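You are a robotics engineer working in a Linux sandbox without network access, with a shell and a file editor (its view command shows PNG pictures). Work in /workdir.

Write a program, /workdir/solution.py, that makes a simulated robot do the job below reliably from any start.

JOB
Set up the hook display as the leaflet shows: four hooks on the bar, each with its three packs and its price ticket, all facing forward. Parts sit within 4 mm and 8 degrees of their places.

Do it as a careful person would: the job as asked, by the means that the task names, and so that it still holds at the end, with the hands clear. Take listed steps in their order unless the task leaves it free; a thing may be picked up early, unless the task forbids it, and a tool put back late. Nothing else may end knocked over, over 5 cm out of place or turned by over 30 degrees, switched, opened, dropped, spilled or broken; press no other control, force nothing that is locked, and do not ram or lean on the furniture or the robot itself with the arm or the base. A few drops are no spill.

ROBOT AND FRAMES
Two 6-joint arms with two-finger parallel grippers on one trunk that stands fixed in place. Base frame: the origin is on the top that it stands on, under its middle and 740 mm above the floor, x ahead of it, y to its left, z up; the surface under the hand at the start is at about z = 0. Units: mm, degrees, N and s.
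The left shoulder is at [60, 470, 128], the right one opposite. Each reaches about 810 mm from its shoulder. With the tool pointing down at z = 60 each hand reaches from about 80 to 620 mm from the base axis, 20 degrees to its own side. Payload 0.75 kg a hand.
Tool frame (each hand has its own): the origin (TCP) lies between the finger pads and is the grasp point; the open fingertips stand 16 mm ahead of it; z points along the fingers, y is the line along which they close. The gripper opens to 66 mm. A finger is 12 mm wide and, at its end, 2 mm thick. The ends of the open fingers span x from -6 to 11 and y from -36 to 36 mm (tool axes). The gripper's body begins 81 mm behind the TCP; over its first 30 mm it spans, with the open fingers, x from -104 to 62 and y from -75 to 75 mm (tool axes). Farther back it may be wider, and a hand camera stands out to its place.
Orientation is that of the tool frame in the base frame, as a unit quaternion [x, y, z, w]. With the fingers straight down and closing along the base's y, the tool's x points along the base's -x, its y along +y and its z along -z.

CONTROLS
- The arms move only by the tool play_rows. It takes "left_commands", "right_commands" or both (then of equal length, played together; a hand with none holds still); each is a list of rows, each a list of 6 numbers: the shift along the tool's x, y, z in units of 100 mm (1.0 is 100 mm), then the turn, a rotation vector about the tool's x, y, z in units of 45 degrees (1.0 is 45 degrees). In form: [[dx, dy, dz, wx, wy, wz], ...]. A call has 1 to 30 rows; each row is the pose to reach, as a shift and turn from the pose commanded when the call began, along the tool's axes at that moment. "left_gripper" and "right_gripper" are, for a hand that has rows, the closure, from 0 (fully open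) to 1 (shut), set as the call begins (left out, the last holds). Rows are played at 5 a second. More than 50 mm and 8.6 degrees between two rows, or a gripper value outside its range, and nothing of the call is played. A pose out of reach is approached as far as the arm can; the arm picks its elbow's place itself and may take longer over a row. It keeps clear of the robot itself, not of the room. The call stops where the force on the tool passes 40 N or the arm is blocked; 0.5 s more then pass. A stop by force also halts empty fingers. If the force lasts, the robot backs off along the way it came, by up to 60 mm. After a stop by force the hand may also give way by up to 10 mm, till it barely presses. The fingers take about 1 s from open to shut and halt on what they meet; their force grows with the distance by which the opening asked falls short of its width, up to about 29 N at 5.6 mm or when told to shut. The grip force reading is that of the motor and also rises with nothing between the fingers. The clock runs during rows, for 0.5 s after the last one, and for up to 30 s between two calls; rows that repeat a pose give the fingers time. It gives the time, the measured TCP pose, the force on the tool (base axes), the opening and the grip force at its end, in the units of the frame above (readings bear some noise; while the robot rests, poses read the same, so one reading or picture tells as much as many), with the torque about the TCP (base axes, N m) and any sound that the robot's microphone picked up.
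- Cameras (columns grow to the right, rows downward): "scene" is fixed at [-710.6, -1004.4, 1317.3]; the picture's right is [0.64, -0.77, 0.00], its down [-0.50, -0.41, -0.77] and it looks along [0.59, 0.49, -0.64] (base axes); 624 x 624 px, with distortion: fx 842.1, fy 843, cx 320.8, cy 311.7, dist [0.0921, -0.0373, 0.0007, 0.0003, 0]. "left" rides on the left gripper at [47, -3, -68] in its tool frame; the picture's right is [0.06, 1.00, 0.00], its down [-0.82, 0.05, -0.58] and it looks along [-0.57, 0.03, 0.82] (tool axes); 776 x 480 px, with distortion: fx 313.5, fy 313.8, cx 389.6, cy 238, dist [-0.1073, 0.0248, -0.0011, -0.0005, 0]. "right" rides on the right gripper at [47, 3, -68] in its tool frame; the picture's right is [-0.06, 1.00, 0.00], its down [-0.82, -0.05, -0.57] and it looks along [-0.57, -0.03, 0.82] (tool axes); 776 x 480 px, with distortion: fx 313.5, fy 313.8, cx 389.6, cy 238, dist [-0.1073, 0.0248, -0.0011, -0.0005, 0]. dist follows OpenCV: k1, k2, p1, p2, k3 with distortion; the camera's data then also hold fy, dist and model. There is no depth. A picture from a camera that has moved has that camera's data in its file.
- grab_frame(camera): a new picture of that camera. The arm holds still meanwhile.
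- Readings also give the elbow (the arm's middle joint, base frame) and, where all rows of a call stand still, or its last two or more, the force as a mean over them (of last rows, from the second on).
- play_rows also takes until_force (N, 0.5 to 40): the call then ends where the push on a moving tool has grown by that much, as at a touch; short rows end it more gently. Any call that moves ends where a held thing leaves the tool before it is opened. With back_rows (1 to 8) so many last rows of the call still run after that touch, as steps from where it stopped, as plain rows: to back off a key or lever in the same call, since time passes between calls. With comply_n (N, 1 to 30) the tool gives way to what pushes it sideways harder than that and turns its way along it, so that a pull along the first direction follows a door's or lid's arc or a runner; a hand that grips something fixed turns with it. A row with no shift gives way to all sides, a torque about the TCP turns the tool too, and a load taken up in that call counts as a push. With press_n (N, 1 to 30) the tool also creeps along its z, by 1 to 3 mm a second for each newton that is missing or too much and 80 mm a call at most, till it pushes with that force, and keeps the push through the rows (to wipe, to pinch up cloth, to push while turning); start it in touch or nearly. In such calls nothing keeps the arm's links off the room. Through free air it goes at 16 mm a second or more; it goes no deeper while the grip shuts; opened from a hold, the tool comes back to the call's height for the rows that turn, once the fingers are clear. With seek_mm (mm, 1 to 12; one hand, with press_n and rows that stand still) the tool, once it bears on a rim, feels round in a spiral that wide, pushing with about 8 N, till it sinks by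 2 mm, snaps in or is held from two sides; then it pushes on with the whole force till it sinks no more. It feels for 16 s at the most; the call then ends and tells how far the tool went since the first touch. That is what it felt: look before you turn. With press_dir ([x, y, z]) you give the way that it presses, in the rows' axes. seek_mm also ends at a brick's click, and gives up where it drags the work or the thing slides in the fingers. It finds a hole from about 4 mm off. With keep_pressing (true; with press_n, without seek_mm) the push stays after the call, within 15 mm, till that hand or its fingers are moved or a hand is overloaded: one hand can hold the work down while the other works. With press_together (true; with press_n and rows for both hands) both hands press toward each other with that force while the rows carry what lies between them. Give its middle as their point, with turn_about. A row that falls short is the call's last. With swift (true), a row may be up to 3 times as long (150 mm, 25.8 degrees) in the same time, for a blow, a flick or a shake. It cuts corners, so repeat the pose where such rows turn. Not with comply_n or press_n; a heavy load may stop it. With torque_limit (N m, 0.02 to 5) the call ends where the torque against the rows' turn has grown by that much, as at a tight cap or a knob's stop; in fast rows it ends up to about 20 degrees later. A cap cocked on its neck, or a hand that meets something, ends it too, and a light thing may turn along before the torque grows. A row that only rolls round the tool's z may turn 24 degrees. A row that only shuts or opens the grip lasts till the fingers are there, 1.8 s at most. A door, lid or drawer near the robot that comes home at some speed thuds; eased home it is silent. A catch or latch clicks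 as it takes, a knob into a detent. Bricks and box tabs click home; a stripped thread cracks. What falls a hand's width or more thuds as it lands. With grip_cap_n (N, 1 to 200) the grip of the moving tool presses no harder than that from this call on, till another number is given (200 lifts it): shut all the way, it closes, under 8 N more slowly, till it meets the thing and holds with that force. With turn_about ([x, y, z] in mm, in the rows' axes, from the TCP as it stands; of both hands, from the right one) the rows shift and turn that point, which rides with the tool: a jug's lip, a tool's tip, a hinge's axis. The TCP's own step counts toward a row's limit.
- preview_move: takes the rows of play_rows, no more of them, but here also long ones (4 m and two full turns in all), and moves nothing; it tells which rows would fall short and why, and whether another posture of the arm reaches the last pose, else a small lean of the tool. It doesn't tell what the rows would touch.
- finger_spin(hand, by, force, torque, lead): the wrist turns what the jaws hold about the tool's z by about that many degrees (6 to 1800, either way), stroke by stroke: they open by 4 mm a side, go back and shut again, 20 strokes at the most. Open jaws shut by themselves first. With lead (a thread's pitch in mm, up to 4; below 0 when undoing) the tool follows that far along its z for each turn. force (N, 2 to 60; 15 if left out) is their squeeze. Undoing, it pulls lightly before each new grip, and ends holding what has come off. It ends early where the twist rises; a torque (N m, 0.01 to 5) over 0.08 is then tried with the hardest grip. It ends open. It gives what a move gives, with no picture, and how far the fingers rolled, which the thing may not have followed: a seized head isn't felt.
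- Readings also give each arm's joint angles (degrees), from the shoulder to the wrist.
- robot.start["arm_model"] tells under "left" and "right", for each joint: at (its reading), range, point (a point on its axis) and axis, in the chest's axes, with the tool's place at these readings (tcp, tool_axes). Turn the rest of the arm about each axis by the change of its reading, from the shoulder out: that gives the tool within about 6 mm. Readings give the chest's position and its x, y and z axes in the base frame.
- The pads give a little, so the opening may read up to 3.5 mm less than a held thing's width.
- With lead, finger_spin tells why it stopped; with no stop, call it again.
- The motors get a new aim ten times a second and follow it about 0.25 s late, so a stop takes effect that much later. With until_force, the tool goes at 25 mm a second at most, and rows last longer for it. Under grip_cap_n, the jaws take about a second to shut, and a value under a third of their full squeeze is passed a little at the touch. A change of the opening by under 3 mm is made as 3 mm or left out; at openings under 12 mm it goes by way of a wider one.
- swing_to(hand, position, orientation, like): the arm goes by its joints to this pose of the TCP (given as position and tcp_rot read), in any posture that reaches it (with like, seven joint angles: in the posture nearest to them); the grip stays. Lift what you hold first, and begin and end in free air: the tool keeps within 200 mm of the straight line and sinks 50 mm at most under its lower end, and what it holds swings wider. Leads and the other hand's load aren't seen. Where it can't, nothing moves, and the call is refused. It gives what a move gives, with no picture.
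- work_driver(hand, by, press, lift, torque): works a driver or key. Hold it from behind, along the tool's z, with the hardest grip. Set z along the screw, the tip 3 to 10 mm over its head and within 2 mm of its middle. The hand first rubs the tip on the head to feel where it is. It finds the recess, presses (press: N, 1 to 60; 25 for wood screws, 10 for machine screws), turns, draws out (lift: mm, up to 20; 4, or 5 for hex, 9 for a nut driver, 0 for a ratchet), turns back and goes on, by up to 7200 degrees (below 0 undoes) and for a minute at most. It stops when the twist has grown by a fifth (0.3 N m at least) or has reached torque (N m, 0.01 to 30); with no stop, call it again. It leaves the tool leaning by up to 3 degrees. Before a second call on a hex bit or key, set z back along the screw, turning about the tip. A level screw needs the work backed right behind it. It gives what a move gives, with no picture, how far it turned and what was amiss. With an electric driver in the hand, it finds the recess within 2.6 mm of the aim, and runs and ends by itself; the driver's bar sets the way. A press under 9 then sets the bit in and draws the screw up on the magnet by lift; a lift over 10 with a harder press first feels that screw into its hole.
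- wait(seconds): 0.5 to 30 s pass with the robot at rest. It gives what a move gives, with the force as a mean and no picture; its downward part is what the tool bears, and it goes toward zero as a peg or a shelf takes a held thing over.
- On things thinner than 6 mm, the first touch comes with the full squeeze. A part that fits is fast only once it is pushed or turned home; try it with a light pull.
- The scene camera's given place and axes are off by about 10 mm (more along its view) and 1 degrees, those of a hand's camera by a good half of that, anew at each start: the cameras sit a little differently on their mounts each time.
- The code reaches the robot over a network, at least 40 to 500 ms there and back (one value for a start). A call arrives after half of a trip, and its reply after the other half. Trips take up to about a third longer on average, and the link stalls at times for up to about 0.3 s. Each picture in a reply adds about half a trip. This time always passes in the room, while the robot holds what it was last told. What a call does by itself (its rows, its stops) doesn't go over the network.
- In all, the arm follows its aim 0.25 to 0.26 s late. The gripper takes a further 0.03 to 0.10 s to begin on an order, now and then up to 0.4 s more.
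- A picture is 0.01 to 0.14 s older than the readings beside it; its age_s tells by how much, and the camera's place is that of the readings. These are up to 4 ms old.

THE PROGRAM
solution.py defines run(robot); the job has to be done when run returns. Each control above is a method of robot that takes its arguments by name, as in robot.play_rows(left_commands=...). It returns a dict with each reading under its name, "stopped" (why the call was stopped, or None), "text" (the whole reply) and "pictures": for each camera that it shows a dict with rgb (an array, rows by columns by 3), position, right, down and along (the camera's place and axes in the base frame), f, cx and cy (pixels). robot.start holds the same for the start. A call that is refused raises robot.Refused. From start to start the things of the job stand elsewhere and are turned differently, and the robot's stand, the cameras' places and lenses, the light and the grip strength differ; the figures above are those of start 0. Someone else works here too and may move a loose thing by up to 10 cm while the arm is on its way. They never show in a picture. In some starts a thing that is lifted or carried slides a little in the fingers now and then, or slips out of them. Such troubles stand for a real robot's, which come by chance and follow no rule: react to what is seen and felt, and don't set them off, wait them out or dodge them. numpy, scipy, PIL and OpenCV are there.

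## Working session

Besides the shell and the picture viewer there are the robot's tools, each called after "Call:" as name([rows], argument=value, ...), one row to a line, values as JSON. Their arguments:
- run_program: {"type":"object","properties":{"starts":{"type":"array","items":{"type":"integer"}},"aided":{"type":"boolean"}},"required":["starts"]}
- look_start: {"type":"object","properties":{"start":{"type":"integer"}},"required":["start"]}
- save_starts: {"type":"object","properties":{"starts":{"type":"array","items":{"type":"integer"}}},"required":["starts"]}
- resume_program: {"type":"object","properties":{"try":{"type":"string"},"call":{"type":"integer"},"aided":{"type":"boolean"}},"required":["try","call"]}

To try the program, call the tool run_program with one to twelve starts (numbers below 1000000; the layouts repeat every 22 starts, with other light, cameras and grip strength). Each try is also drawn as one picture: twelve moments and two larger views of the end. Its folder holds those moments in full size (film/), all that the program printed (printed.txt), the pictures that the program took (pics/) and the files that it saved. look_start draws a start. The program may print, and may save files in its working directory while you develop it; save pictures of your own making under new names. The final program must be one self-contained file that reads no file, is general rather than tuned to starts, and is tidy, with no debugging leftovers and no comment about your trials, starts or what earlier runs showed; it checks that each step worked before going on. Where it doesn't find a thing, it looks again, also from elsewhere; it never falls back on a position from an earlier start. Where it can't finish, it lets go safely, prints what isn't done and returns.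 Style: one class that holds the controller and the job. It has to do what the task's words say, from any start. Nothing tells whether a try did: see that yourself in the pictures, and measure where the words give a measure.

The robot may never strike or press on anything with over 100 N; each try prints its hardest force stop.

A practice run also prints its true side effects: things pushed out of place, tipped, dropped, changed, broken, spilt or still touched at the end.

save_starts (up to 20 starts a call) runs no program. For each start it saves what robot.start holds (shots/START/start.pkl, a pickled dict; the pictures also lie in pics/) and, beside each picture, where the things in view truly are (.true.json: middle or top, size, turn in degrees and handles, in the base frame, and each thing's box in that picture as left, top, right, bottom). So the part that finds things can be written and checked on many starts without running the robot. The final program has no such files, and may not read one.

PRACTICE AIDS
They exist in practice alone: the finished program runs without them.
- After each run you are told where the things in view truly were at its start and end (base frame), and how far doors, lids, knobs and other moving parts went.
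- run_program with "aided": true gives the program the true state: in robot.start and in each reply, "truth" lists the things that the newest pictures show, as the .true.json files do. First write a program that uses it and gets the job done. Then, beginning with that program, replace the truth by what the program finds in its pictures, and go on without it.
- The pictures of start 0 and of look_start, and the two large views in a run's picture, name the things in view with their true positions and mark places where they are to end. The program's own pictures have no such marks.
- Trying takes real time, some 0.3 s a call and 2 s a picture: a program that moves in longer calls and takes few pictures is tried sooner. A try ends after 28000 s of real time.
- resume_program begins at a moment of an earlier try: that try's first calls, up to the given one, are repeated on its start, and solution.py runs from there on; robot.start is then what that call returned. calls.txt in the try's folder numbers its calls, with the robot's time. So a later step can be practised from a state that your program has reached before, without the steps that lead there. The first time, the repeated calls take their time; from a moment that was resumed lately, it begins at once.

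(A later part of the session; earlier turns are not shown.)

```bash
cd /workdir && cat dev/res.sh dev/pm.py; ls dev; grep -n wait runs/042_start138/calls.txt runs/042_start141/calls.txt runs/042_start133/calls.txt runs/042_start137/calls.txt; cat dev/dry.py
```

```text
#!/bin/bash
# res.sh run state n 'extra code' : writes a resuming solution.py
cat > /workdir/solution.py <<F
import sys; sys.path.insert(0,'/workdir/dev')
from devjob import *
import devjob
def run(robot):
    j=Dev.load('/workdir/runs/$1/st/$2.pkl',robot,$3); core.print=lambda *a: j.log(*a) if str(a[0]).startswith('Setback') else print(str(a[0])[:100])
    $4
    try: j.work(); j.bench.doubt_all(); j.work(); j.finish()
    except Exception as e:
        j.log(traceback.format_exc()); print('crash',e)
F
# pm.py run scale cols n... : montage of raw pics (by picture number)
import sys,glob,cv2,numpy as np
run,sc,cols=sys.argv[1],float(sys.argv[2]),int(sys.argv[3]); ims=[]
ns=[]
for a in sys.argv[4:]:
    if '-' in a: p,q=a.split('-'); ns+=range(int(p),int(q)+1)
    else: ns.append(int(a))
for n in ns:
    for f in sorted(glob.glob(f'/workdir/runs/{run}/pics/{n:03d}_*.png')):
        im=cv2.resize(cv2.imread(f),None,fx=sc,fy=sc,interpolation=cv2.INTER_AREA); cv2.putText(im,f.split('/')[-1][:5],(4,16),0,.5,(0,255,255),2); ims.append(im)
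while len(ims)%cols: ims.append(ims[0]*0)
cv2.imwrite('/workdir/tmp/m.jpg',np.vstack([np.hstack(ims[k:k+cols]) for k in range(0,len(ims),cols)]),[1,88])
__pycache__
acc.py
an1.py
an2.py
an3.py
an4.py
an5.py
build.sh
cal.py
cmp.py
col.py
colstat.py
devjob.py
dry.py
ev.sh
fcal.py
fin.py
fing.py
hand.py
hand2.py
hand3.py
hand4.py
hard.py
hookfit.py
inh2.py
inhand.py
lg.sh
lib.py
locstat.py
m.py
mc.py
mm.py
mont.py
off1.py
opt.py
opt2.py
par.sh
plot.py
plotall.py
pm.py
pm.sh
rect.py
replay.py
res.sh
see.py
shapes.py
slides.py
slotacc.py
st.py
st2.py
st3.py
stub.py
sub.py
tick.py
tk.py
tr.py
why.py
wstat.py
yel.py
runs/042_start138/calls.txt:133:133 329.2 s wait
runs/042_start138/calls.txt:173:173 436.1 s wait
runs/042_start138/calls.txt:257:257 616.9 s wait
runs/042_start141/calls.txt:359:359 809.7 s wait
runs/042_start141/calls.txt:740:740 1523.9 s wait
runs/042_start133/calls.txt:251:251 569.7 s wait
runs/042_start137/calls.txt:278:278 526.0 s wait
# dry.py layout [-v]: planner dry run on a surveyed state (no pictures, perfect motion)
from devjob import *
import replay,glob
class Dry(Dev):
    def log(s,*a):
        s.lines.append(f'[c{time.process_time():.0f}] '+' '.join(map(str,a)))
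        if '-v' in sys.argv: print(s.lines[-1],flush=True)
    def save(s,n): pass
    def survey(s): pass
    def play(s,arm,poses,**o): return {}
    def follow(s,arm,path,touching=False):
        arm.read=arm.frames(path[-1])[5]; s.rows+=len(path)+5
        if arm.load: arm.load.pose=arm.tool@inverse(arm.grip.tool)
    def set_fingers(s,arm,w,squeeze=200): arm.width=w or s.cur.least+1; s.rows+=8
    def look(s,arm):
        for p in s.bench.parts: p.seen=arm.view.number
        s.nl+=1
        return arm.view
    def take(s,arm,part,grip): s.cur=grip; Job.take(s,arm,part,grip)
    def next_move(s,slots):
        open(f'tmp/dry_last{s.L}.pkl','wb').write(s.state())
        m=Dev.next_move(s,slots)
        if m is None: raise SystemExit
        s.nm+=1; s.worst=max(s.worst,m.cost)
        if s.nm>48: raise SystemExit
        return m
    def grasp(s,arm,part,grip,outside): s.cur=grip; Job.grasp(s,arm,part,grip,outside)
    put=Job.put; settle=Job.settle; carry=Job.carry; lower=Job.lower
def state(L):
    import re
    for r in sorted(glob.glob('runs/0[2-9]*_start*'),reverse=True):
        if int(r.split('start')[1])%22==L and os.path.exists(r+'/log.txt'):
            t=open(r+'/log.txt').read(); m=re.search(r'^\[(\d+) [^\n]*\] MOVE',t,re.M)
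            if m and 'ready True' in t:
                f=[f for f in replay.looks(r[5:]) if int(f[-8:-4])>int(m[1])]
                if f: return pickle.load(open(f[0],'rb'))[2]
    f=glob.glob(f'runs/01[34]_start{L+22}/st/surveyed.pkl')+[f'tmp/L{L}.pkl']
    return open(f[0],'rb').read()
def dry(L):
    s=Dry.load(state(L)); s.robot=replay.Fake(); s.rows=s.nl=s.nm=s.worst=0; s.lines=[]; s.L=L
    s.bench.steps=display_slots(s.bench.origin); s.bench.slots=sum(s.bench.steps,[])
    for p in s.bench.parts: p.searches=p.allowance=0; p.grips=[]
    s.dice=np.random.default_rng(int(os.environ.get('SEED',0)))
    try: s.work()
    except (SystemExit,SystemError): pass
    open(f'tmp/dry{L}.txt','w').write('\n'.join(s.lines))
    print(L,'moves',s.nm,'rows',s.rows,'looks',s.nl,'cpu %.0f'%time.process_time(),'undone',[x.name for x in s.bench.slots if not x.filled][:3],'parts',len(s.bench.parts))
if __name__=='__main__': dry(int(sys.argv[1]))
```

```bash
cd /workdir && cat src/d_bench.py
```

```text
# ---------------------------------------------------------------------------------------- bench

class Bench:
    """What the pictures have shown of the table and all that stands on it."""

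    def __init__(self, origin, arms, dice):
        self.origin, self.arms, self.dice = origin, arms, dice
        self.stand = Body(STAND, pose(origin))
        self.fixtures, self.leeway = {}, {}
        for name, (shape, offset, leeway) in FIXTURES.items():
            self.fixtures[name] = Body(shape, pose(origin + offset))
            self.leeway[name] = np.array([leeway, leeway, 0.5, 0.1, 0.1, leeway / 5])
        self.fixed = [self.stand, *self.fixtures.values(), Body(WALL, pose(origin)), Body(MAST, np.eye(4))]
        self.fixed += [Body(SOCKET, pose(arm.shoulder * [1, 1, 0])) for arm in arms]
        self.bounds = [Body(NEIGHBOURS, pose(origin))] + [Body(SELF_GUARD, body.pose) for body in self.fixed[-2:]]
        self.display = Body(DISPLAY, pose(origin))
        self.middle = X * (origin[0] - 215)  # where both hands reach well
        self.steps = display_slots(origin)
        self.slots = [slot for step in self.steps for slot in step]
        self.parts = []
        self.corners = TABLE + origin[:2]
        cells = np.mgrid[tuple(slice(low + 20, high, 25) for low, high in self.corners.T)].reshape(2, -1).T
        cells = np.c_[cells, np.full(len(cells), 20)]
        for body in self.fixed:
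            cells = cells[body.shape.distance(apply(inverse(body.pose), cells)) > 3]
        self.cells, self.unseen = cells, np.ones(len(cells))

    @staticmethod
    def find_stand(view, wrist):
        """The stand's origin, or None. Its lean in the picture is put down to a turn of the wrist."""
        found = []
        for x, y in itertools.product(range(350, 501, 50), range(-160, 161, 40)):
            stand = Body(STAND, pose((x, y, 0))).loosen([18, 18, 14, 3, 3, 3])
            share = hunt(view, stand, [stand], tries=1)
            found.append((share * min(view.support(stand)[1] / 350, 1), stand.pose))
            if found[-1][0] > 0.8:
                break
        share, at = max(found, key=lambda entry: entry[0])
        return (wrist + (at[:3, 3] - wrist) @ at[:3, :3]) * [1, 1, 0] if share > 0.55 else None

    def missing(self):
        """The kinds of which too few parts are known for sure."""
        return [kind for kind, count in COUNTS.items() if sum(p.kind is kind and p.trusted for p in self.parts) < count]

    def loose(self):
        return [part for part in self.parts if not part.placed]

    def covered(self, slot):
        """Whether a part hangs on a slot's hook, or a pack in front of its pack."""
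        return any(other.filled and (other.hook is slot or other.hook and other.kind is slot.kind
                                     and other.place[0] < slot.place[0]) for other in self.slots)

    def is_open(self, slot):
        """Whether a slot is empty and can be filled."""
        return not slot.filled and (slot.hook is None or slot.hook.filled and not self.covered(slot))

    def astray(self):
        """The slots whose parts should be set right, first those that make room for the others."""
        slots = [slot for slot in self.slots if slot.filled and slot.adjustments < 3 and slot.astray(self.covered(slot))]
        return sorted(slots, key=lambda slot: np.sign(slot.error()[0]) * slot.nominal[0, 3])

    def doubt_all(self):
        """Has every part looked at once more, and every slot that was given up tried once more."""
        for part in self.parts:
            part.doubt_left, part.looks = 0.26, 2
        for slot in self.slots:
            slot.failures = min(slot.failures, 4)

    def start_over(self, slots):
        """Has the parts for some slots, which could not be filled, searched for anew all over the table."""
        for part in self.loose():
            if any(slot.kind is part.kind for slot in slots):
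                self.forget(part)
        for slot in slots:
            slot.failures += 2
        self.unseen[:] = 1

    def things(self, *without):
        """All bodies but the arms, what they hold, and those named."""
        without += tuple(arm.load for arm in self.arms)
        return [body for body in self.fixed + self.parts if body not in without]

    def obstacles(self, *without):
        """The same, and the spaces that a hand has to stay out of."""
        return self.things(*without) + self.bounds

    def lasting(self, part):
        """The obstacles, other than a part, that cannot be cleared away."""
        return [body for body in self.obstacles(part) if body not in self.parts or body.slot or body.kind.name == 'ticket']

    def beyond(self, part):
        """The space on the other side of the panel, for a part that is close to it."""
        x, y, _ = part.middle - self.origin
        return [Body(SIDES[bool(x > 15)], self.stand.pose)] if abs(x) < 150 and abs(y) < 190 and not part.slot else []

    def on_table(self, points):
        return ((points[..., :2] > self.corners[0] + 5) & (points[..., :2] < self.corners[1] - 5)).all(-1)

    def forget(self, part):
        self.parts.remove(part)
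        if part.slot:
            part.slot.part = None
        distance = np.linalg.norm((self.cells - part.middle)[:, :2], axis=1)
        self.unseen = np.maximum(self.unseen, np.exp(-(distance / (150 if part.trusted else 50)) ** 2))

    def study(self, view, arm):
        """Learns from a picture where the camera and the things are."""
        bodies = self.things()
        for other in self.arms:
            bodies += other.bodies()[-2:] if other is arm else other.bodies()
        self.locate(view, arm, bodies)
        if view.located:
            self.locate_fixtures(view, bodies)
        for other in self.arms:
            if other is not arm and other.load:
                self.watch(view, other)
        for part in sorted(self.parts, key=lambda p: np.linalg.norm(p.middle - view.eye)):
            if part in bodies and not self.review(view, part, bodies):
                self.forget(part)
                bodies.remove(part)
        if self.missing():
            puzzling = self.discover(view, bodies)
            self.unseen *= 1 - self.coverage(view, self.cells, bodies) * np.where(
                view.read(puzzling, view.project(self.cells)[0]), 0.5, 0.97)
        missing = self.missing()
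        for part in [p for p in self.parts if p in bodies and not p.trusted and p.kind not in missing]:
            self.forget(part)
        if not missing:
            self.unseen[:] = 0.02

    def find_in_hand(self, view, arm):
        """Measures how the load sits between the fingers, where it may have turned or slid down.
        A ticket that is held by its faces shows only its edge, and so only how its plane lies."""
        own = copy.copy(view)
        own.pose = arm.mount
        bodies = [Body(body.shape, inverse(arm.tool) @ body.pose) for body in self.things()]
        part, grip, best, found = copy.copy(arm.load), arm.grip, 0.4, None
        part.pivot = apply(grip.tool, FINGERTIP - 6 * Z)
        searches = [(0, [2, 0.7, 2, 1.5, 3, 1.5]), (0, [4, 1, 6, 3, 10, 3]), (0, [7, 2, 10, 10, 25, 10])]
        searches += [(slide, [3, 1, 5, 2, 6, 2]) for slide in (12, 22, 32, 42)]
        if part.kind.name == 'ticket' and grip.width < 6:
            searches = [(0, [0.01, 0.5, 0.01, 1, 0.01, 1])]
        for level, (slide, spread) in enumerate(searches):
            for share in (0, 1, 0.5) if grip.hold else (0,):
                if level < 2 or best < 0.75:
                    part.pose = shifted(inverse(between(grip.tool, grip.other, share)), arm.tool[2, :3] * -slide)
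                    hunt(own, part.loosen(spread), [part], bodies)
                    share, match = self.judge(own, part, bodies)
                    if share > 0.1 and match - 0.04 * min(level, 2) > best:
                        best, found = match - 0.04 * min(level, 2), part.pose
        if found is not None:
            part.pose = found
            self.read_print(own, part, bodies)
            grip.tool, arm.load.front, arm.load.seen = inverse(part.pose), part.front, view.number

    def watch(self, view, arm):
        """Measures an arm's load, which may have swung round in the fingers, in a picture that the other
        hand took. The outline of a ticket's face fits in several ways, so its colour has to decide."""
        part, bodies, guess = arm.load, self.things() + arm.bodies()[1:], copy.copy(arm.load)
        before, across, best = part.pose, abs(arm.tool[:3, 1]), (0, 0)
        slop = 0.5 if view.located and arm.view.located else 3
        card = part.kind.name == 'ticket' and part.shows_face(view.pose)
        if self.judge(view, part, bodies)[0] < 0.3:
            return
        for size, swing in [(1.5, 0)] + [(7, swing) for swing in (0, 25, -25, 50, -50, 75, -75, 100, -100)]:
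            spread = np.r_[size * np.sqrt(1 - across ** 2) + slop, 1.5 * size * across + 0.7 + slop / 2]
            guess.pose = nudged(before, np.r_[0, 0, 0, arm.tool[:3, 1] * swing], apply(arm.tool, FINGERTIP))
            hunt(view, guess.loosen(spread), [guess], bodies)
            for at in (guess.pose, guess.pose @ HEADSTAND) if card else (guess.pose,):
                guess.pose = at
                share, match = self.judge(view, guess, bodies)
                match -= 0.05 * (np.linalg.norm(difference(at, before)[3:]) > 20)
                facing, seen, pixels = view.sees(guess, part.kind.skin, part.kind.normals, bodies)
                painted = view.read(view.tint[part.kind.colour], pixels[seen]).sum() / max(facing.sum(), 1) if card else 0
                if share > 0.25 and match > 0.58 and match + painted > best[0]:
                    best, part.pose, part.seen = (match + painted, match), at, view.number
                    arm.grip.tool = inverse(at) @ arm.tool
            if best[1] > 0.72 and not card:
                break

    def locate(self, view, arm, bodies):
        """Finds the camera's true pose from the stand, if enough of that is in sight."""
        marks = [self.stand] + [self.fixtures[name] for name in ('rail', 'rack') if self.leeway[name][:2].max() < 2]
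        in_sight = sum(view.support(mark, bodies)[1] for mark in marks)
        if in_sight < 70:
            return
        slopes = arm.error_slopes(arm.read)
        spread = np.hypot(1.5 * np.sqrt(np.diag(slopes @ arm.errors.doubt @ slopes.T)), [1.5] * 3 + [0.3] * 3)
        view.pivot = inverse(arm.mount)[:3, 3]
        view.loosen(spread)
        support = hunt(view, view, marks, bodies, tries=2)
        stray = np.linalg.norm(difference(view.pose, view.anchor, view.pivot) / spread)
        view.located = support > 0.55 and stray < 5
        if view.located:
            arm.calibrate(view.pose @ inverse(arm.mount), view.doubt)
            arm.misses = 0
        else:
            view.pose = view.anchor
            arm.misses += in_sight > 230
        view.spread = None

    def locate_fixtures(self, view, bodies):
        """Narrows down where the rail, the ticket rack and the leaflet stand."""
        for name, body in self.fixtures.items():
            leeway, before = self.leeway[name], body.pose
            if leeway[:2].max() > 1.5 and view.support(body, bodies)[1] > 90:
                if hunt(view, body.loosen(leeway), [body], bodies) > 0.7:
                    blur = np.sqrt(np.diag(view.doubt))[:3].max() * np.array([1, 1, 0, 0, 0, 0.2])
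                    self.leeway[name] = np.minimum(leeway, 3 * np.sqrt(np.diag(body.doubt)) + blur + 0.3)
                else:
                    body.pose = before
                body.spread = None

    @staticmethod
    def coverage(view, points, bodies):
        """How well a view shows each point: 1 near and in plain sight, 0 hidden."""
        pixels, depth = view.project(points)
        seen = (depth > 40) & (abs(pixels - view.centre) < view.centre * [0.85, 0.88]).all(1)
        worth = np.clip((700 - np.linalg.norm(points - view.eye, axis=1)) / 250, 0, 1) * seen
        seen = worth > 0
        worth[seen] *= ~view.hidden(points[seen], bodies)
        return worth

    @staticmethod
    def judge(view, part, bodies):
        """The share of a part that is in sight, and how well (0 to 1) the picture bears it out.
        One that is known to be there may have lost its colour in a sheen."""
        kind = part.kind
        facing, seen, pixels = view.sees(part, kind.skin, kind.normals, bodies)
        if seen.sum() < 8:
            return 0.0, 0.0
        points, found = view.agreement(part, bodies)
        support = found.sum() / max(len(found), 1)
        if kind.colour:
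            paint = view.read((view.tint if kind.name == 'pack' else view.paint)[kind.colour], pixels)
            expected = np.where(kind.printed & (kind.name == 'pack'), 0.7, 1)
            painted = max(paint[which].sum() / (expected[which].sum() + 0.5) for which in (seen, seen & ~kind.printed))
            strictly = min(support + 0.1, painted + (0.05 if kind.name == 'pack' else 0.45), (support + min(painted, 1)) / 2 + 0.05)
            support = max(strictly, support - 0.2) if part.trusted else strictly
        else:
            head = found[apply(inverse(part.pose), points)[:, 0] > -PLATE - 1]
            support = min(support, (head.sum() + 3) / (len(head) + 3) + 0.15)
        return seen.sum() / facing.sum() * min(len(found) / 25, 1), support

    def review(self, view, part, bodies):
        """Follows a known part in a new picture. False if it is not there any more."""
        distance = np.linalg.norm(part.middle - view.eye)
        if distance > 650 or view.project(part.middle)[1] < 0:
            return True
        share, _ = self.judge(view, part, bodies)
        if share < (0.08 if distance < 220 and part.nearest == np.inf else 0.3):
            return True
        before, results = part.pose, []
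        if part.slot:
            rest = part.slot.rest() @ (HALF_TURN if before[0, 0] < 0 else np.eye(4))
            anchors = [(shifted(rest, (before - rest)[:3, 3] * (part.kind.play[:3] > 1.5)), part.kind.play)]
        else:
            anchors = [(rest, np.array([4, 4, 1.2, 1, 1, 3.5])) for rest in self.rests_near(part)]
        if not anchors or part.slot:
            anchors.append((before, np.array([3, 3, 3, 4, 4, 4])))
        for widely, (anchor, spread) in itertools.product((False, True), anchors):
            if results and max(results)[0] > (0.6 if part.slot else 0.7 if widely else 1):
                break
            part.pose = anchor
            if not widely:
                fit([view], [part.loosen(spread)], bodies, (min(3 + 900 / distance, 9), 4, 2, 2))
            elif share > 0.45 and distance < 500:
                hunt(view, part.loosen(1.7 * spread), [part], bodies)
            else:
                break
            share, match = self.judge(view, part, bodies)
            results.append((match - 0.05 * widely - 0.06 * (anchor is before), len(results), share, match, part.pose))
        share, match, found = max(results)[2:]
        part.pose, part.spread = before, None
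        range_ = distance / max(share, 0.1)
        if match > 0.55:
            if range_ < 1.3 * part.nearest + 60:
                part.pose, part.nearest = found, range_
                part.pose = view.surfaced(part) if part.kind.name == 'ticket' else found
            if part.front < 1 or not part.placed:
                self.read_print(view, part, bodies)
            part.seen = view.number
            part.doubt_left *= 1 - 0.85 * np.clip((match - 0.5) * 4, 0, 1) * np.clip((750 - range_) / 350, 0, 1)
            if part.placed and view.located and range_ < 550:
                part.slot.record(found)
        if not part.trusted and part.slot is None:
            toppled = part.kind.name == 'pack' and part.pose[2, 2] < 0.9  # which fits into the outline of one that stands
            return match > (0.72 if toppled else 0.6) or share < 0.6 or range_ > 1.2 * part.nearest
        if match > 0.4 or share < 0.75 or distance > 450:
            return True
        if part.slot and part.trusted:
            part.question()
            return True
        return False

    def floor(self, point):
        """The shift from the table up to what lies under a point."""
        rack = self.fixtures['rack']
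        return pose(RACK.high * Z * (abs(apply(inverse(rack.pose), point)) < RACK.high)[:2].all())

    def sockets(self):
        return [self.fixtures['rack'].pose @ pose(place) for place in RACK_SOCKETS]

    def rests_near(self, part):
        """The poses that look much like that of a part and in which it would rest on the table or in the rack."""
        ticket = part.kind.name == 'ticket'
        likenesses = [part.pose] + [part.pose @ HEADSTAND] * ticket
        found = [at for socket in self.sockets() for at in (socket, socket @ HALF_TURN)
                 if ticket and any(np.linalg.norm(difference(at, like)) < 14 for like in likenesses)]
        if found:
            return found
        twins = (np.eye(4), HALF_TURN)[:2 if part.kind.colour else 1]
        for like, rest, twin in itertools.product(likenesses, part.kind.rests, twins):
            rest = self.floor(part.middle) @ rest @ twin
            if angle(rest[2, :3], like[2, :3]) < 13 and abs(rest[2, 3] - like[2, 3]) < 10:
                spin = like[:3, :3] @ rest[:3, :3].T
                at = pose(rotation=turn(Z * bearing(spin[:2, 0] + spin[1::-1, 1] * [1, -1]))) @ rest
                at = shifted(at, difference(like, at, part.shape.middle)[:3] * [1, 1, 0])
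                if not any(np.allclose(at, other) for other in found):
                    found.append(at)
        return found

    @staticmethod
    def read_print(view, part, bodies):
        """Tells a part's coloured front from its pale back, and turns its pose round if need be.
        A sheen can make the front pale, and a like part close by can colour the back."""
        kind = part.kind
        if kind.colour is None or any(gap(part.shape, part.pose, body.shape, body.pose, 6) < 6
                                      for body in bodies if body.shape is part.shape and body is not part):
            return
        face = kind.skin[kind.printed]
        inner = kind.printed & ((kind.skin > face.min(0) + 5) & (kind.skin < face.max(0) - 5))[:, 1:].all(1)
        _, seen, pixels = view.sees(part, kind.skin[inner], kind.normals[inner], bodies, 0.05)
        if seen.sum() > 15:
            paint, even = (view.tint, 0.25) if kind.name == 'pack' else (view.paint, 0.12)
            painted = np.clip(view.read(paint[kind.colour], pixels[seen]).mean() / even - 1, -0.5, 1)
            narrow, wide = sorted(cv2.minAreaRect(pixels[seen].astype(np.float32))[1])
            part.front -= kind.normals[inner][seen][0, 0] * painted * np.clip((narrow - 3) * wide / 600, 0, 2)
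        if part.front < 0:
            part.pose, part.front = part.pose @ HALF_TURN, -part.front

    def discover(self, view, bodies):
        """Looks for the missing parts. Returns a mask of what stays unexplained."""
        grid = np.stack(np.meshgrid(*map(np.arange, view.size)), -1)[::4, ::4]
        riders = view.silhouette([(shape, view.pose @ at) for shape, at in view.riders], 5)
        puzzling = np.zeros(view.valid.shape, bool)

        def over_table(level):
            points = view.on_level(grid, level)
            near = self.on_table(points) & (np.linalg.norm(points - view.eye, axis=-1) < 680)
            return cv2.resize(near.astype(np.uint8), tuple(view.size)) > 0

        def covered(which, grow):
            return view.silhouette([(b.shape, b.pose) for b in which], grow)

        self.try_seats(view, bodies)
        for colour in COLOURS:
            kinds = [kind for kind in self.missing() if kind.colour == colour]
            if kinds:
                twins = [b for b in bodies if isinstance(b, Part) and b.kind.colour == colour]
                mask = (view.paint[colour] & over_table(40) & ~riders & ~covered(twins, 5)
                        & ~covered([self.fixtures['leaflet']], 3))
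                puzzling |= self.explain(view, mask, kinds, bodies)
        if HOOKS in self.missing():
            paint = cv2.dilate(np.any(list(view.paint.values()), 0).astype(np.uint8), np.ones((9, 9))) > 0
            mask = ((view.gradients(view.smooth)[2] > 0.45) & view.valid & over_table(0) & ~riders & ~paint
                    & ~covered(bodies, 6))
            puzzling |= self.explain(view, mask, [HOOKS], bodies)
        return cv2.dilate(puzzling.astype(np.uint8), np.ones((15, 15))) > 0

    def admit(self, view, part, bodies):
        share, _ = self.judge(view, part, bodies)
        part.nearest, part.seen = np.linalg.norm(part.middle - view.eye) / share, view.number
        self.read_print(view, part, bodies)
        part.pose = view.surfaced(part)
        self.parts.append(part)
        bodies.append(part)

    def try_seats(self, view, bodies):
        """Looks for missing parts in the sockets of the rack, and in the slots that one was brought to."""
        tickets = list(TICKETS.values())
        seats = [(at, tickets, None) for at in self.sockets()]
        for slot in self.slots:
            if slot.visited and slot.part is None and (slot.hook is None or slot.hook.filled):
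                seats += [(shifted(slot.rest(), X * by), tickets if slot.kind in tickets else [slot.kind], slot)
                          for by in ((0, -7, 7, -14) if slot.kind.name == 'pack' else (0,))]
        for at, kinds, slot in seats:
            for kind in (kind for kind in kinds if kind in self.missing()):
                part = Part(kind, at)
                if np.linalg.norm(part.middle - view.eye) > 520 or self.judge(view, part, bodies)[0] < 0.6 or \
                        any(np.linalg.norm(part.middle - other.middle) < 15 for other in self.parts):
                    break
                fit([view], [part.loosen([2.5, 2.5, 1, 1, 2, 1.5])], bodies, (6, 4, 2, 2))
                part.spread = None
                if self.judge(view, part, bodies)[1] > 0.68:
                    part.front = 0.5 if slot else 3
                    if slot:
                        part.leave(slot)
                    self.admit(view, part, bodies)

    def explain(self, view, mask, kinds, bodies):
        """Adds the parts that account for the blobs of a mask. Returns the blobs that are left."""
        count, labels = cv2.connectedComponents(cv2.dilate(mask.astype(np.uint8), np.ones((7, 7))))
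        sizes = np.bincount(labels[mask], minlength=count)
        left = np.zeros_like(mask)
        for label in np.argsort(-sizes)[:6]:
            for _ in range(3):
                blob = mask & (labels == label)
                pixels = np.argwhere(blob)[:, ::-1]
                if len(pixels) < 50:
                    break
                scale = (view.on_level(pixels.mean(0), 30) - view.eye) @ view.pose[:3, 2] / view.f
                if len(pixels) * scale ** 2 < 170 if kinds[0].colour else np.ptp(pixels, axis=0).max() * scale < 25:
                    break
                part = self.identify(view, mask, pixels, kinds, bodies)
                if part is None:
                    left |= blob
                    break
                self.admit(view, part, bodies)
                mask = mask & ~view.silhouette([(part.shape, part.pose)], 5)
        return left

    def identify(self, view, mask, pixels, kinds, bodies):
        """The part that best accounts for some pixels of a mask, or None. It is first taken to rest
        in its usual way, then in another, and at last to lean on something."""
        paint = cv2.GaussianBlur(mask.astype(np.float32), (0, 0), 2)
        near = np.linalg.norm(view.on_level(pixels.mean(0), 30) - view.eye) < 430
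        tumbled = Rotation.random(400, rng=self.dice).as_matrix()
        room, floor, found = Room(self.things()), self.floor(view.on_level(pixels.mean(0), RACK.high[2])), []
        for stage, count in enumerate((3000, 6000, 12000)[:2 + near]):
            for kind in kinds:
                rests = kind.rests[(kind.rests[:, 2, :3] @ kind.rests[0, 2, :3] > 0.9) == (stage == 0)]
                if stage == 2:
                    rests = np.array([grounded(kind.shape, rotation) for rotation in tumbled])
                if not len(rests):
                    continue
                guesses = view.guesses(kind, pixels, floor @ rests, paint if kind.colour else None, self.dice, count)
                for at in guesses[:3 + stage]:
                    part = Part(kind, at).loosen([6, 6, 2, 2, 3, 10] if stage < 2 else [10] * 6)
                    fit([view], [part], bodies, (5, 3, 2, 2))
                    part.spread = None
                    share, match = self.judge(view, part, bodies)
                    outline = view.silhouette([(part.shape, part.pose)], 3)
                    accounted = (mask & outline).sum() / min(len(pixels), outline.sum() * (0.4 if kind.colour else 0.3) + 1)
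                    gaps = [distance for distance, body in room.gaps([(part.shape, part.pose)], 6) if body]
                    if (share > (0.55, 0.75, 0.8)[stage] and match > (0.64, 0.68, 0.72)[stage] and accounted > 0.5
                            and self.on_table(part.middle) and min(gaps, default=0) > -7 and (gaps or stage < 2)
                            and all(np.linalg.norm(part.pose[:3, 3] - other.pose[:3, 3]) > 20 for other in self.parts)):
                        found.append((match + 0.3 * (mask & outline).sum() / len(pixels) - 0.04 * stage, match, part))
            if found and max(match for _, match, _ in found) > 0.8:
                break
        return max(found, key=lambda entry: entry[0])[2] if found else None
```

```bash
cd /workdir && cat src/b_things.py
```

```text
# --------------------------------------------------------------------------------------- things

COLOURS = ('green', 'blue', 'red', 'yellow')  # from left to right on the leaflet
NOTCHES = (135, 45, -45, -135)  # along the bar, from its middle
PACK_SIZES = {'green': (50, 104), 'blue': (46, 124), 'red': (44, 134), 'yellow': (48, 114)}
HUES = {  # middle and span of the hue; least saturation where it is vivid, and where it has a sheen
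    'green': (85, 24, 0.33, 0.24), 'blue': (213, 16, 0.23, 0.19),
    'red': (5, 16, 0.33, 0.24), 'yellow': (45, 11, 0.5, 0.3)}
TABLE_COLOUR = np.array([0.89, 1, 0.95])  # red, green and blue
PACK_PLACES = (17, 45, 73)  # of each pack's middle, in front of its hook's plate
HALF_TURN = pose(rotation=turn(Z * 180))
HEADSTAND = pose(Z * 33, turn(X * 180))  # of a ticket: its card stays where it is
TOLERANCE = (4, 8)  # mm and degrees
BAR_TOP = 205.0
FIRM = 2  # grips that cost less than this are good enough to fit a part
HEADROOM = 150.0  # no loose thing is as tall as this
HANG = 21.3  # from the middle of the prong down to the carton that hangs on it
PLATE = 8.2  # from the middle of a hook's head to its front
PRONG = np.array([(-PLATE, 0, -17.2), (-96.7, 0, -14.3), (-108.3, 0, -9.6)])  # root, bend and tip


def on_prong(ahead):
    """The middle of the prong, so far in front of the plate."""
    return PRONG[0] + unit(PRONG[1] - PRONG[0]) * ahead


def stand_shape():
    """Origin: on the table under the middle of the bar."""
    top = BAR_TOP
    solids = [prism([(-5, 173), (5, 173), (5, top - 3), (2.5, top), (-2.5, top), (-5, top - 3)], 1, -190.5, 190.5),
              block((13, 18), (-190.5, 190.5), (2.5, 182.4))]
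    for s in (1, -1):
        solids += [block((-9.7, 20), (s * 190.5, s * 205.5), (2.5, 208.1)),
                   block((-135.5, 35.4), (s * 183, s * 213.6), (0, 2.5))]
        solids += [prism([(y + s * 16.9, top), (y + s * 24, top), (y + s * 21.5, top + 4.9),
                          (y + s * 19.4, top + 4.9)], 0, -5, 5) for y in NOTCHES]
    return Shape(solids, 1.0, may_graze=True)


def rail_shape():
    solids = [block((-5, 5), (-120.5, 120.5), (43, 71.8))]
    for s in (1, -1):
        solids += [block((-7.7, 7.7), (s * 120.5, s * 129.6), (2.5, 78)),
                   block((-30.3, 30.3), (s * 112.8, s * 137.1), (0, 2.5))]
    return Shape(solids, 1.5, may_graze=True)


def leaflet_shape():
    """Origin: the middle of its lower edge. Only its front is used to find it."""
    shape = Shape([prism([(0, 2), (190, 0), (152, 264)], 1, -215, 215)], 1.5)
    shape.real &= shape.points @ (264, 0, -152) < 1
    return shape


def hook_shape():
    """Origin: the middle of the seat that rests on the bar."""
    wide = (-15, 15)
    return Shape([block((-PLATE, -5.5), wide, (-30, 0)),
                  prism([(5.5, 0), (PLATE, 0), (PLATE, -16.2), (7.3, -16.2), (5.5, -13.7)], 1, *wide),
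                  block((-PLATE, -2), wide, (0, 16)), block((2, PLATE), wide, (0, 16)),
                  block((-2, 2), (10.7, 15), (0, 16)), block((-2, 2), (-15, -10.7), (0, 16)),
                  block((-2, 2), (-10.7, 10.7), (0, 2)),
                  rod(PRONG[0], PRONG[1] - X / 2, 2.5), rod(PRONG[1], PRONG[2], 2.5)], 0.7)


def pack_shape(width, height):
    """Origin: the middle of the carton's top, where the tab with the hole stands."""
    solids = [block((-13, 13), (-width / 2, width / 2), (32.3 - height, 0)), block((-1, 1), (-8, 8), (0, 6))]
    for s in (1, -1):
        solids += [block((-1, 1), (s * 8, s * (width / 2 - 2)), (0, 32.3)),
                   prism([(0, 25), (s * 8, 17), (s * 8, 32.3), (0, 32.3)], 0, -1, 1)]
    return Shape(solids, 0.8)


def ticket_shape():
    """Origin: the middle of the card's lower edge, where the stem begins."""
    return Shape([block((-1.5, 1.5), (-31, 31), (0, 33)), block((-1.5, 1.5), (-10, 10), (-13, 0))], 0.7)


def finger_shape(side):
    """One finger in tool axes, with its pad at y = 0."""
    rings = np.array([[(-2.5, 0, 16), (7.5, 0, 16), (7.5, 1.5, 16), (-2.5, 1.5, 16)],
                      [(-14.8, 3.4, -18.5), (14.1, 3.8, -18.5), (14.4, 16.9, -18.5), (-14.8, 16.9, -18.5)],
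                      [(-28, 6, -54), (28, 5, -54), (28, 26, -54), (-28, 26, -54)],
                      [(-24, 6, -81), (24, 5, -81), (24, 28, -81), (-24, 28, -81)]]) * [1, side, 1]
    shape = Shape([Solid(a, b) for a, b in zip(rings, rings[1:])], 0.5, may_graze=True)
    shape.real &= shape.points[:, 2] > -17
    return shape


def fingers(width):
    return [(FINGERS[side], pose(Y * side * width / 2)) for side in (1, -1)]


def hand(tool, width):
    return [(shape, tool @ at) for shape, at in fingers(width)] + [(HAND, tool)]


STAND, HOOK = stand_shape(), hook_shape()
RACK = Shape([block((-50, 50), (-85, 85), (0, 15.7))], 1, may_graze=True)
FIXTURES = {  # each with the place, from the stand, near which it is looked for, and how widely
    'rail': (rail_shape(), (50, 385, 0), 6), 'rack': (RACK, (5, -365, 0), 6),
    'leaflet': (leaflet_shape(), (85, -410, 0), 18)}
RACK_SOCKETS = [(x, y, 17) for x in (-28, 28) for y in (-48, 48)]
TABLE = np.array([(-500, -650), (300, 650)])  # its corners, from the stand
DISPLAY = Shape([block((-112, 10), (-162, 162), (60, 225))], 4)  # the space that hooks and packs will fill
SIDES = [Shape([block(x, (-190, 190), (0, 182))], 8) for x in ((13, 150), (-120, 18))]  # the panel and what is beyond it
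WALL = Shape([block((300, 340), (-900, 900), (0, 700))], 50)
MAST = Shape([rod((-10, 0, 0), (-10, 0, 95), 58), rod((0, 0, 80), (-170, 0, 640), 42)], 6)
SOCKET = Shape([rod((0, 0, 0), (0, 0, 14), 112), rod((0, 0, 0), (0, 0, 170), 74),
                block((-190, 0), (-70, 70), (0, 60))], 6)
SELF_GUARD = Shape([rod((0, 0, 0), (0, 0, 90), 118)], 6)  # where the robot does not let its own hand go
NEIGHBOURS = Shape([block((-420, 300), y, (0, z)) for y, z in (((655, 700), 45), ((695, 1100), 130),
                                                               ((-800, -655), 30), ((-1100, -800), 300))], 25)
FINGERTIP = np.array([2.5, 0, 16])  # its middle, in tool axes
FINGERS = {side: finger_shape(side) for side in (1, -1)}
YOKE = Shape([block((-26, 26), (-77, 77), (-108, -80))], 4)
HAND = Shape(YOKE.solids + [block((-40, 38), (-28, 28), (-100, -81)), block((36, 66), (-15, 15), (-96, -63)),
                            block((-107, -36), (-26, 26), (-146, -96)), block((-41, 22), (-28, 28), (-140, -100))], 4)
SQUARE = np.array([(-1, -1, 1), (1, -1, 1), (1, 1, 1), (-1, 1, 1)])
SPINE = Shape([block((-3, 3), (-3, 3), (-200, 10))], 4)  # the hand's middle line
WRIST = Shape([block((-41, 19), (-30, 30), (22, 62)), block((-20, 20), (-32, 32), (-26, 22))], 4)
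CUFF = Shape([block((-23, 23), (-43, 27), (-113, -42)), block((-22, 22), (-28, 28), (-42, 20))], 4)
FOREARM = Shape([Solid(SQUARE * (32, 42, 40), SQUARE * (19, 19, 195)), block((-32, 32), (-42, 42), (-30, 40))], 4)
UPPER_ARM = Shape([rod((0, 0, 140), (0, 0, 320), 42)], 8)


class Grip:
    """A way to hold a part: the tool's pose in the part's frame, and the width between the pads.
    Fingers that meet the part askew may turn it square as they close, which gives the other pose."""

    def __init__(self, tip, axes, width, cost, skew=(0, 0, 0), hold=None, shares=None):
        self.hold, self.shares = hold, shares  # what it was made from, unless it is a usual one
        self.tool = pose(tip - axes @ FINGERTIP, axes)
        self.other = nudged(self.tool, np.r_[0, 0, 0, skew], tip)
        self.skew, self.cost = np.linalg.norm(skew), cost
        slant = math.radians(min(self.skew, 60))
        self.width = width / math.cos(slant) + 14 * math.tan(slant)
        self.opening = min(self.width + (22 if cost < FIRM else 13), 66)
        self.least = max(width - 4.5, 0.3 * width)  # below this reading the fingers are empty

    def suits(self, other):
        """Whether one hand can hold the part in this way while the other holds it in that."""
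        room = Room([Body(*link) for link in hand(shifted(self.tool, Z * 1000), self.opening)])
        return room.clear(hand(shifted(other.tool, Z * 1000), other.opening), 9)

    def closed(self, miss, width):
        """The grip as it is once the fingers, which missed their aim a little, have shut to a width."""
        grip = copy.copy(self)
        if width < (self.least + self.width) / 2:
            grip.tool, grip.other = self.other, self.tool
        grip.tool, grip.width = grip.tool @ inverse(pose(miss[:3, 3] * [1, 0, 1], turn(turn_of(miss) * Y))), width
        return grip

    def slid(self, width):
        """The grip once the part has slid so far that the fingers hold a narrower piece of it."""
        grip = copy.copy(self)
        grip.width, grip.least, grip.cost = width, max(width - 3, 0.3 * width), FIRM
        return grip


def fan(centre, depth, closing, width, cost, angles, straight=-Z):
    """Grips that close along one axis and come from several directions, the camera either side."""
    grips = []
    for a, side in itertools.product(angles, (1, -1)):
        approach = turn(closing * -a) @ straight
        axes = np.array([np.cross(closing * side, approach), closing * side, approach]).T
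        grips.append(Grip(centre + approach * depth, axes, width, cost + 0.2 * (side < 0) + min(abs(a - 10), 90) / 60))
    return grips


class Hold(collections.namedtuple('Hold', 'low high normal width skew')):
    """Two opposite faces, or a rod along x if there is no normal, that fingers can pinch: the box
    where their tips may be, and how far askew they may come."""

    def grip(self, shares, axes):
        closing = axes[:, 1]
        if self.normal is None:
            tip, normal = self.low + (self.high - self.low) * shares[0] + 4 * axes[:, 2], unit(closing * [0, 1, 1])
        else:
            tip, normal = self.low + np.subtract(self.high, self.low) * shares, self.normal * np.sign(closing @ self.normal)
        skew = angle(closing, normal)
        return Grip(tip, axes, self.width, FIRM + 0.7 + (skew / 27) ** 2, unit(np.cross(closing, normal)) * skew, self, shares)


class Kind:
    """A kind of part: its looks, the ways it rests (the usual first) and the ways to hold it, the point
    of it that matters in fitting it, and the play (mm and degrees) that it has once it is fitted."""

    def __init__(self, name, colour, shape, rests, grips, holds, *, squeezes, point, play):
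        self.name, self.colour, self.shape, self.holds = name, colour, shape, holds
        self.squeezes, self.point, self.play = squeezes, np.array(point, float), np.array(play)
        self.rests = np.array([grounded(shape, turn(Y * pitch) @ turn(X * roll)) for roll, pitch in rests])
        self.skin, self.normals = shape.skin(500)
        self.printed = np.zeros(len(self.skin), bool)
        real = np.flatnonzero(shape.real)
        self.sample = real[np.argsort(shape.rank[real])[:300 if colour is None else 130]]
        room = Room([Body(shape, pose(Z * 1000))])
        self.grips = [grip for grip in grips if room.clear(hand(shifted(grip.tool, Z * 1000), grip.opening), 4)]
        self.firm = [grip for grip in self.grips if grip.cost < FIRM]

    def squeeze(self, grip):
        """How hard the fingers may press: one force for a thin wall, one for anything else."""
        return self.squeezes[bool(grip.width > 6)]

    def __str__(self):
        return ' '.join(filter(None, (self.colour, self.name)))


def hook_kind():
    around = range(-180, 180, 15)
    grips = (fan((0, 0, 12), 5.5, Y, 30, 0, range(-20, 56, 5)) + fan((0, 0, 5), 3, Y, 30, 0.5, around)
             + fan((0, 0, 6), 5, X, 2 * PLATE, 1, around))
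    for a in range(0, 360, 30):
        grips += fan(on_prong(30), 6, turn(X * a) @ Y, 5.2, 2.5, (-30, 0, 30), turn(X * a) @ -Z)
    holds = [Hold((-3, 0, -9), (3, 0, 9), Y, 30, 14), Hold((0, -7, -9), (0, 7, 9), X, 2 * PLATE, 40),
             Hold(on_prong(12), PRONG[1], None, 5.2, 55), Hold(PRONG[1], PRONG[1:].mean(0), None, 5.2, 45)]
    return Kind('hook', None, HOOK, [(0, -8.7), (0, 0), (90, 0), (-90, 0), (180, -13), (0, 48), (0, 90)], grips, holds,
                squeezes=(200, 200), point=(0, 0, -12), play=(0.5, 2, 0.2, 0.3, 0.8, 1))


def pack_kind(colour):
    width, height = PACK_SIZES[colour]
    around, half = range(-120, 121, 15), width / 2
    grips = (fan((0, 0, -6), 8, Y, width, 0.3, range(-40, 41, 5)) + fan((0, 0, -16), 6, Y, width, 0, around)
             + fan((0, 0, -14), 8, X, 26, 1, around))
    for side in (1, -1):
        grips += fan((0, side * (half - 9), 26), 7, X, 2, 3, range(-60, 61, 15))
        grips += fan((0, side * (half - 10), -16), 6, X, 26, 1.2, [side * a for a in range(45, 121, 15)])
    holds = [Hold((0, 9 - half, 8), (0, half - 9, 25), X, 2, 52), Hold((-5, 0, 42 - height), (5, 0, -9), Y, width, 12),
             Hold((0, 13 - half, 42 - height), (0, half - 13, -9), X, 26, 25)]
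    kind = Kind('pack', colour, pack_shape(width, height), [(0, 0), (0, 90), (90, 0)], grips, holds,
                squeezes=(18, 12), point=Z * HANG, play=(3, 2, 0.6, 2, 0.6, 2))
    kind.printed = (abs(kind.normals[:, 0]) > 0.9) & (kind.skin[:, 2] < 0)
    return kind


def ticket_kind(colour):
    grips = [grip for y in (0, -17, 17) for grip in fan((0, y, 17), 8, X, 3, abs(y) / 40, range(-60, 61, 10))]
    for y, side, a in itertools.product((-22, 22), (1, -1), range(-60, 61, 15)):
        depth = (1.3 - 5 * abs(math.sin(math.radians(a)))) / math.cos(math.radians(a))
        grips += fan((0, y, 16.5), depth, Z, 33, 3 + abs(a) / 40, [a], X * side)
    for side in (1, -1):
        grips += fan((0, side * 21, 13), 6, X, 3, 2.5, range(side * 90, side * 226, side * 15))
    holds = [Hold((0, -24, 6), (0, 24, 27), X, 3, 15)]
    kind = Kind('ticket', colour, ticket_shape(), [(0, 90), (0, 0), (90, 0), (180, 0)], grips, holds,
                squeezes=(200, 7), point=(0, 0, -13), play=(0.6, 1.5, 0.4, 0.6, 2, 2))
    kind.printed = (abs(kind.normals[:, 0]) > 0.9) & (kind.skin[:, 2] > 0)
    return kind


HOOKS = hook_kind()
PACKS = {colour: pack_kind(colour) for colour in COLOURS}
TICKETS = {colour: ticket_kind(colour) for colour in COLOURS}
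COUNTS = {HOOKS: 4, **{kind: 3 for kind in PACKS.values()}, **{kind: 1 for kind in TICKETS.values()}}


class Part(Body):
    """A hook, pack or ticket."""

    def __init__(self, kind, at):
        super().__init__(kind.shape, at)
        self.kind = kind
        self.slot = None  # its place on the display, once it is there
        self.front = 0.0  # evidence that the printed front is where its pose says
        self.nearest = np.inf  # distance of the picture that its pose comes from
        self.seen = -1  # number of the last picture that showed it
        self.doubt_left = 1.0  # falls as pictures bear it out
        self.reachable = False  # known to stay within reach while the display fills
        self.grips = []  # those found for where it is now, beyond the usual ones
        self.snags = []  # grips that failed there
        self.allowance = 0  # how much less room than usual the arm has to do with there
        self.looks, self.moves, self.searches, self.failures = 0, 0, 0, 0

    def surroundings(self):
        """Some points just off its surface."""
        return apply(self.pose, (self.kind.skin + 2 * self.kind.normals)[::len(self.kind.skin) // 12])

    def shows_face(self, camera, least=0.35):
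        """Whether a camera at some pose sees its front or back, rather than its edge."""
        return abs(unit(camera[:3, 3] - self.middle) @ self.pose[:3, 0]) > least

    def leave(self, slot):
        """Notes that it was put down, in a slot or on the table."""
        self.slot, self.nearest, self.reachable = slot, np.inf, False
        self.grips, self.snags, self.searches, self.allowance = [], [], 0, 0
        self.moves += 1
        if slot:
            slot.part = self
            slot.sightings.clear()

    def question(self):
        """Has it looked at again before it is believed."""
        self.doubt_left, self.looks = 0.5, 0

    def misgiving(self, grip):
        """What a grip costs for being like those that failed."""
        return sum(3 * max((np.sum(grip.tool[:3, :3] * snag.tool[:3, :3]) - 1) / 2, 0) ** 8 for snag in self.snags)

    @property
    def placed(self):
        return self.slot is not None and self.slot.kind is self.kind and self.pose[0, 0] > 0

    @property
    def trusted(self):
        return self.doubt_left < 0.25 or self.looks > 4

    @property
    def unsure(self):
        return not self.trusted or self.kind.colour is not None and self.front < 0.6 and self.looks < 4


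class Slot:
    """A place on the display. Those of packs and tickets belong to that of a hook."""

    def __init__(self, kind, place, name, hook=None):
        self.kind, self.name, self.hook = kind, name, hook
        self.place = np.array(place, float)  # for a hook on the table, else on the hook
        self.part = None
        self.visited = False  # by a hand with a part for it
        self.sightings = collections.deque(maxlen=5)  # the part's poses in the latest good pictures
        self.failures, self.adjustments = 0, 0

    @property
    def filled(self):
        return self.part is not None and self.part.placed

    @property
    def nominal(self):
        return pose(self.place + (self.hook.place if self.hook else 0))

    def rest(self):
        """The pose in which its part comes to rest, on its hook as that now hangs."""
        if self.hook is None:
            return pose(self.place + (-0.4, 0, 0), turn(Y * -1.9))
        at = (self.hook.part.pose if self.hook.part else self.hook.rest()) @ pose(self.place)
        return pose(np.r_[self.nominal[0, 3], at[1:3, 3]]) if self.kind.name == 'pack' else at

    def way(self):
        """The poses that a part passes on its way in."""
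        if self.hook is None:
            return [pose(self.place + step) for step in ((-24, 0, 25), (-0.5, 0, 22), (0, 0, 0))]
        if self.kind.name == 'ticket':
            return [self.rest() @ pose(Z * rise) for rise in (30, 18, 0)]
        tip, bend = apply(self.hook.part.pose if self.hook.part else self.hook.rest(), [PRONG[2], PRONG[1]])
        end = self.rest()[:3, 3]
        return [pose(point) for point in (tip - (20, 0, 13), tip - Z * 13, bend - Z * 14, end + Z * 6, end + Z * 2)]

    def record(self, at):
        """Notes a pose in which its part was seen. One unlike those before calls for more looks."""
        self.sightings.append(at)
        if np.linalg.norm((difference(at, self.nominal, self.kind.shape.middle) - self.error())[:3]) > 3.5:
            self.part.question()

    def error(self):
        """Shift and turn of its part from where it belongs, as the latest pictures agree on it."""
        return np.median([difference(at, self.nominal, self.kind.shape.middle)
                          for at in self.sightings or [self.part.pose]], axis=0)

    @property
    def done(self):
        return self.filled and (np.linalg.norm(self.error().reshape(2, 3), axis=1) < TOLERANCE).all()

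    def astray(self, covered):
        """Whether its part should be set right. Until it is covered by what comes after it, that
        is so when it is near the limits; a hook has to leave most of the tolerance to its packs."""
        error = self.error()
        if self.kind is HOOKS:
            return error[2] > 1 or not covered and abs(error[1]) > 1.1
        if self.kind.name == 'pack':
            return abs(error[0]) > (2.7 if covered else 1.8) or abs(error[5]) > TOLERANCE[1] - 1
        return error[2] > 3 or np.linalg.norm(error[3:]) > TOLERANCE[1] - 0.5


def display_slots(origin):
    """All places in the leaflet's steps: hooks, three rounds of packs, tickets."""
    hooks = [Slot(HOOKS, origin + (0, y, BAR_TOP), f'hook {k + 1}') for k, y in enumerate(NOTCHES)]
    steps = [[Slot(PACKS[colour], on_prong(ahead) - Z * HANG, f'{colour} pack {k + 1}', hook)
              for colour, hook in zip(COLOURS, hooks)] for k, ahead in enumerate(PACK_PLACES)]
    tickets = [Slot(TICKETS[colour], (0, 0, 16), f'{colour} ticket', hook) for colour, hook in zip(COLOURS, hooks)]
    return [hooks] + steps + [tickets]
```

```bash
cd /workdir && python dev/pm.py 042_start138 0.42 4 120-146 160-182 && ls runs/042_start138/pics | grep png | sort -n | awk -F_ '$1>110 && $1<290' | tr '\n' ' '
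```

```text
113_right.png 115_right.png 120_right.png 126_left.png 128_left.png 134_left.png 137_left.png 143_left.png 147_right.png 150_right.png 156_right.png 162_right.png 164_right.png 166_right.png 170_left.png 172_left.png 174_left.png 177_left.png 181_right.png 184_right.png 186_right.png 188_right.png 193_right.png 196_right.png 201_right.png 206_right.png 210_right.png 212_right.png 214_right.png 216_right.png 219_right.png 221_right.png 225_left.png 228_left.png 230_left.png 232_left.png 236_right.png 238_right.png 243_right.png 246_right.png 251_right.png 254_left.png 258_left.png 262_left.png 264_left.png 266_left.png 274_left.png 277_left.png 281_left.png 284_left.png 286_left.png 
```

View /workdir/tmp/m.jpg

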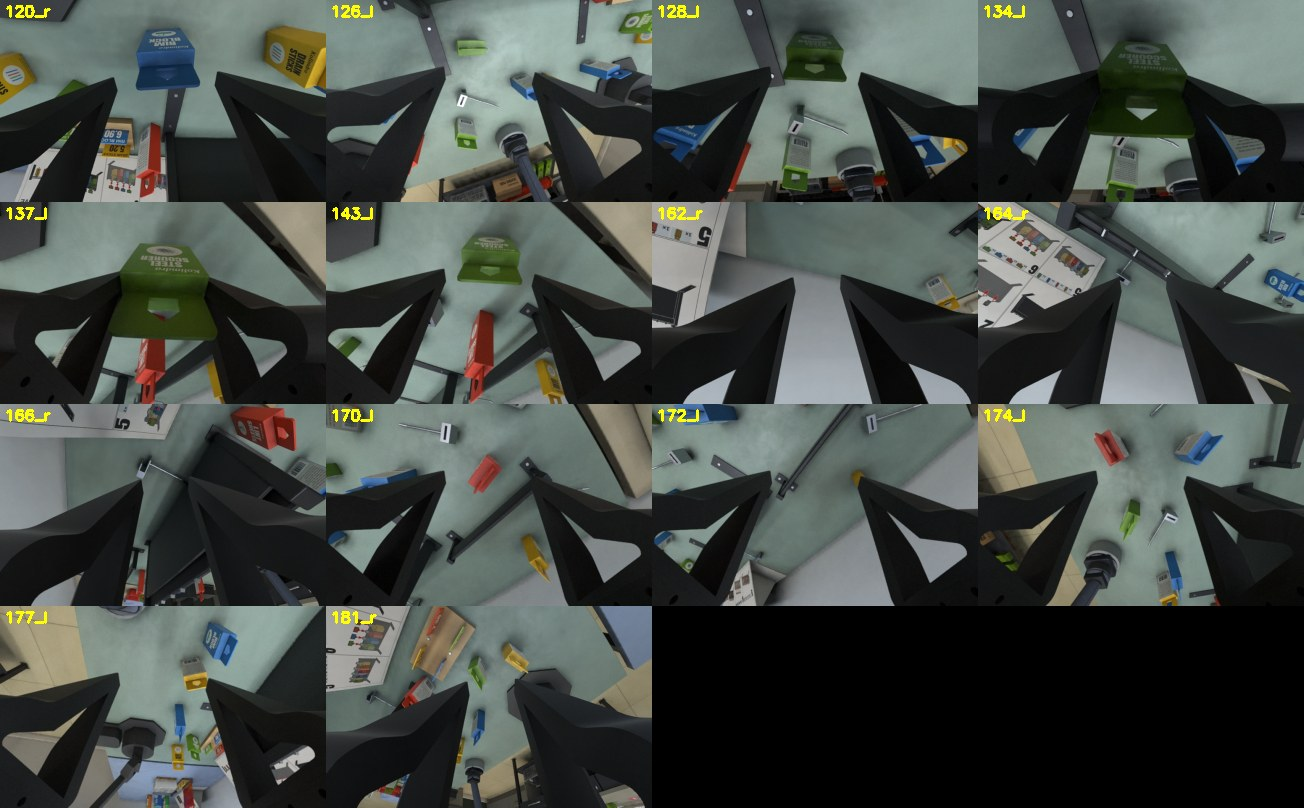

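```bash
cd /workdir && python dev/pm.py 042_start138 0.42 4 147-156 184-221 236-251 && ls runs/042_start138/pics | grep png | sort -n | awk -F_ '$1>290 && $1<700' | sed 's/_left.png/l/; s/_right.png/r/' | tr '\n' ' '
```

```text
291l 296l 298l 301l 304r 306r 309l 313r 315r 319l 321l 326l 328l 331l 334l 338l 342l 347l 350r 352r 355r 358r 361r 364r 367l 369l 372l 374l 376l 379r 382l 384l 389r 393r 395r 400l 404l 408l 410l 412l 418l 421l 424l 429l 434l 437l 441l 447l 451l 453r 456r 461r 465r 467r 471r 474r 477r 479r 482r 484r 487l 489l 491l 494l 498r 501l 504l 508r 510r 512r 515r 518r 521l 523l 525l 527l 529l 533r 536r 538r 540r 543r 548l 552r 554r 557r 560l 562l 565l 568l 570l 575r 578r 582l 584l 586l 589r 592r 594r 598r 603l 605l 607l 609l 611l 615r 617r 621l 623l 627l 631l 635r 638r 640r 642r 645r 649l 652l 654l 657l 660l 663l 666r 668r 670r 672r 675l 678l 680l 682l 686r 688r 691l 694l 696l 
```

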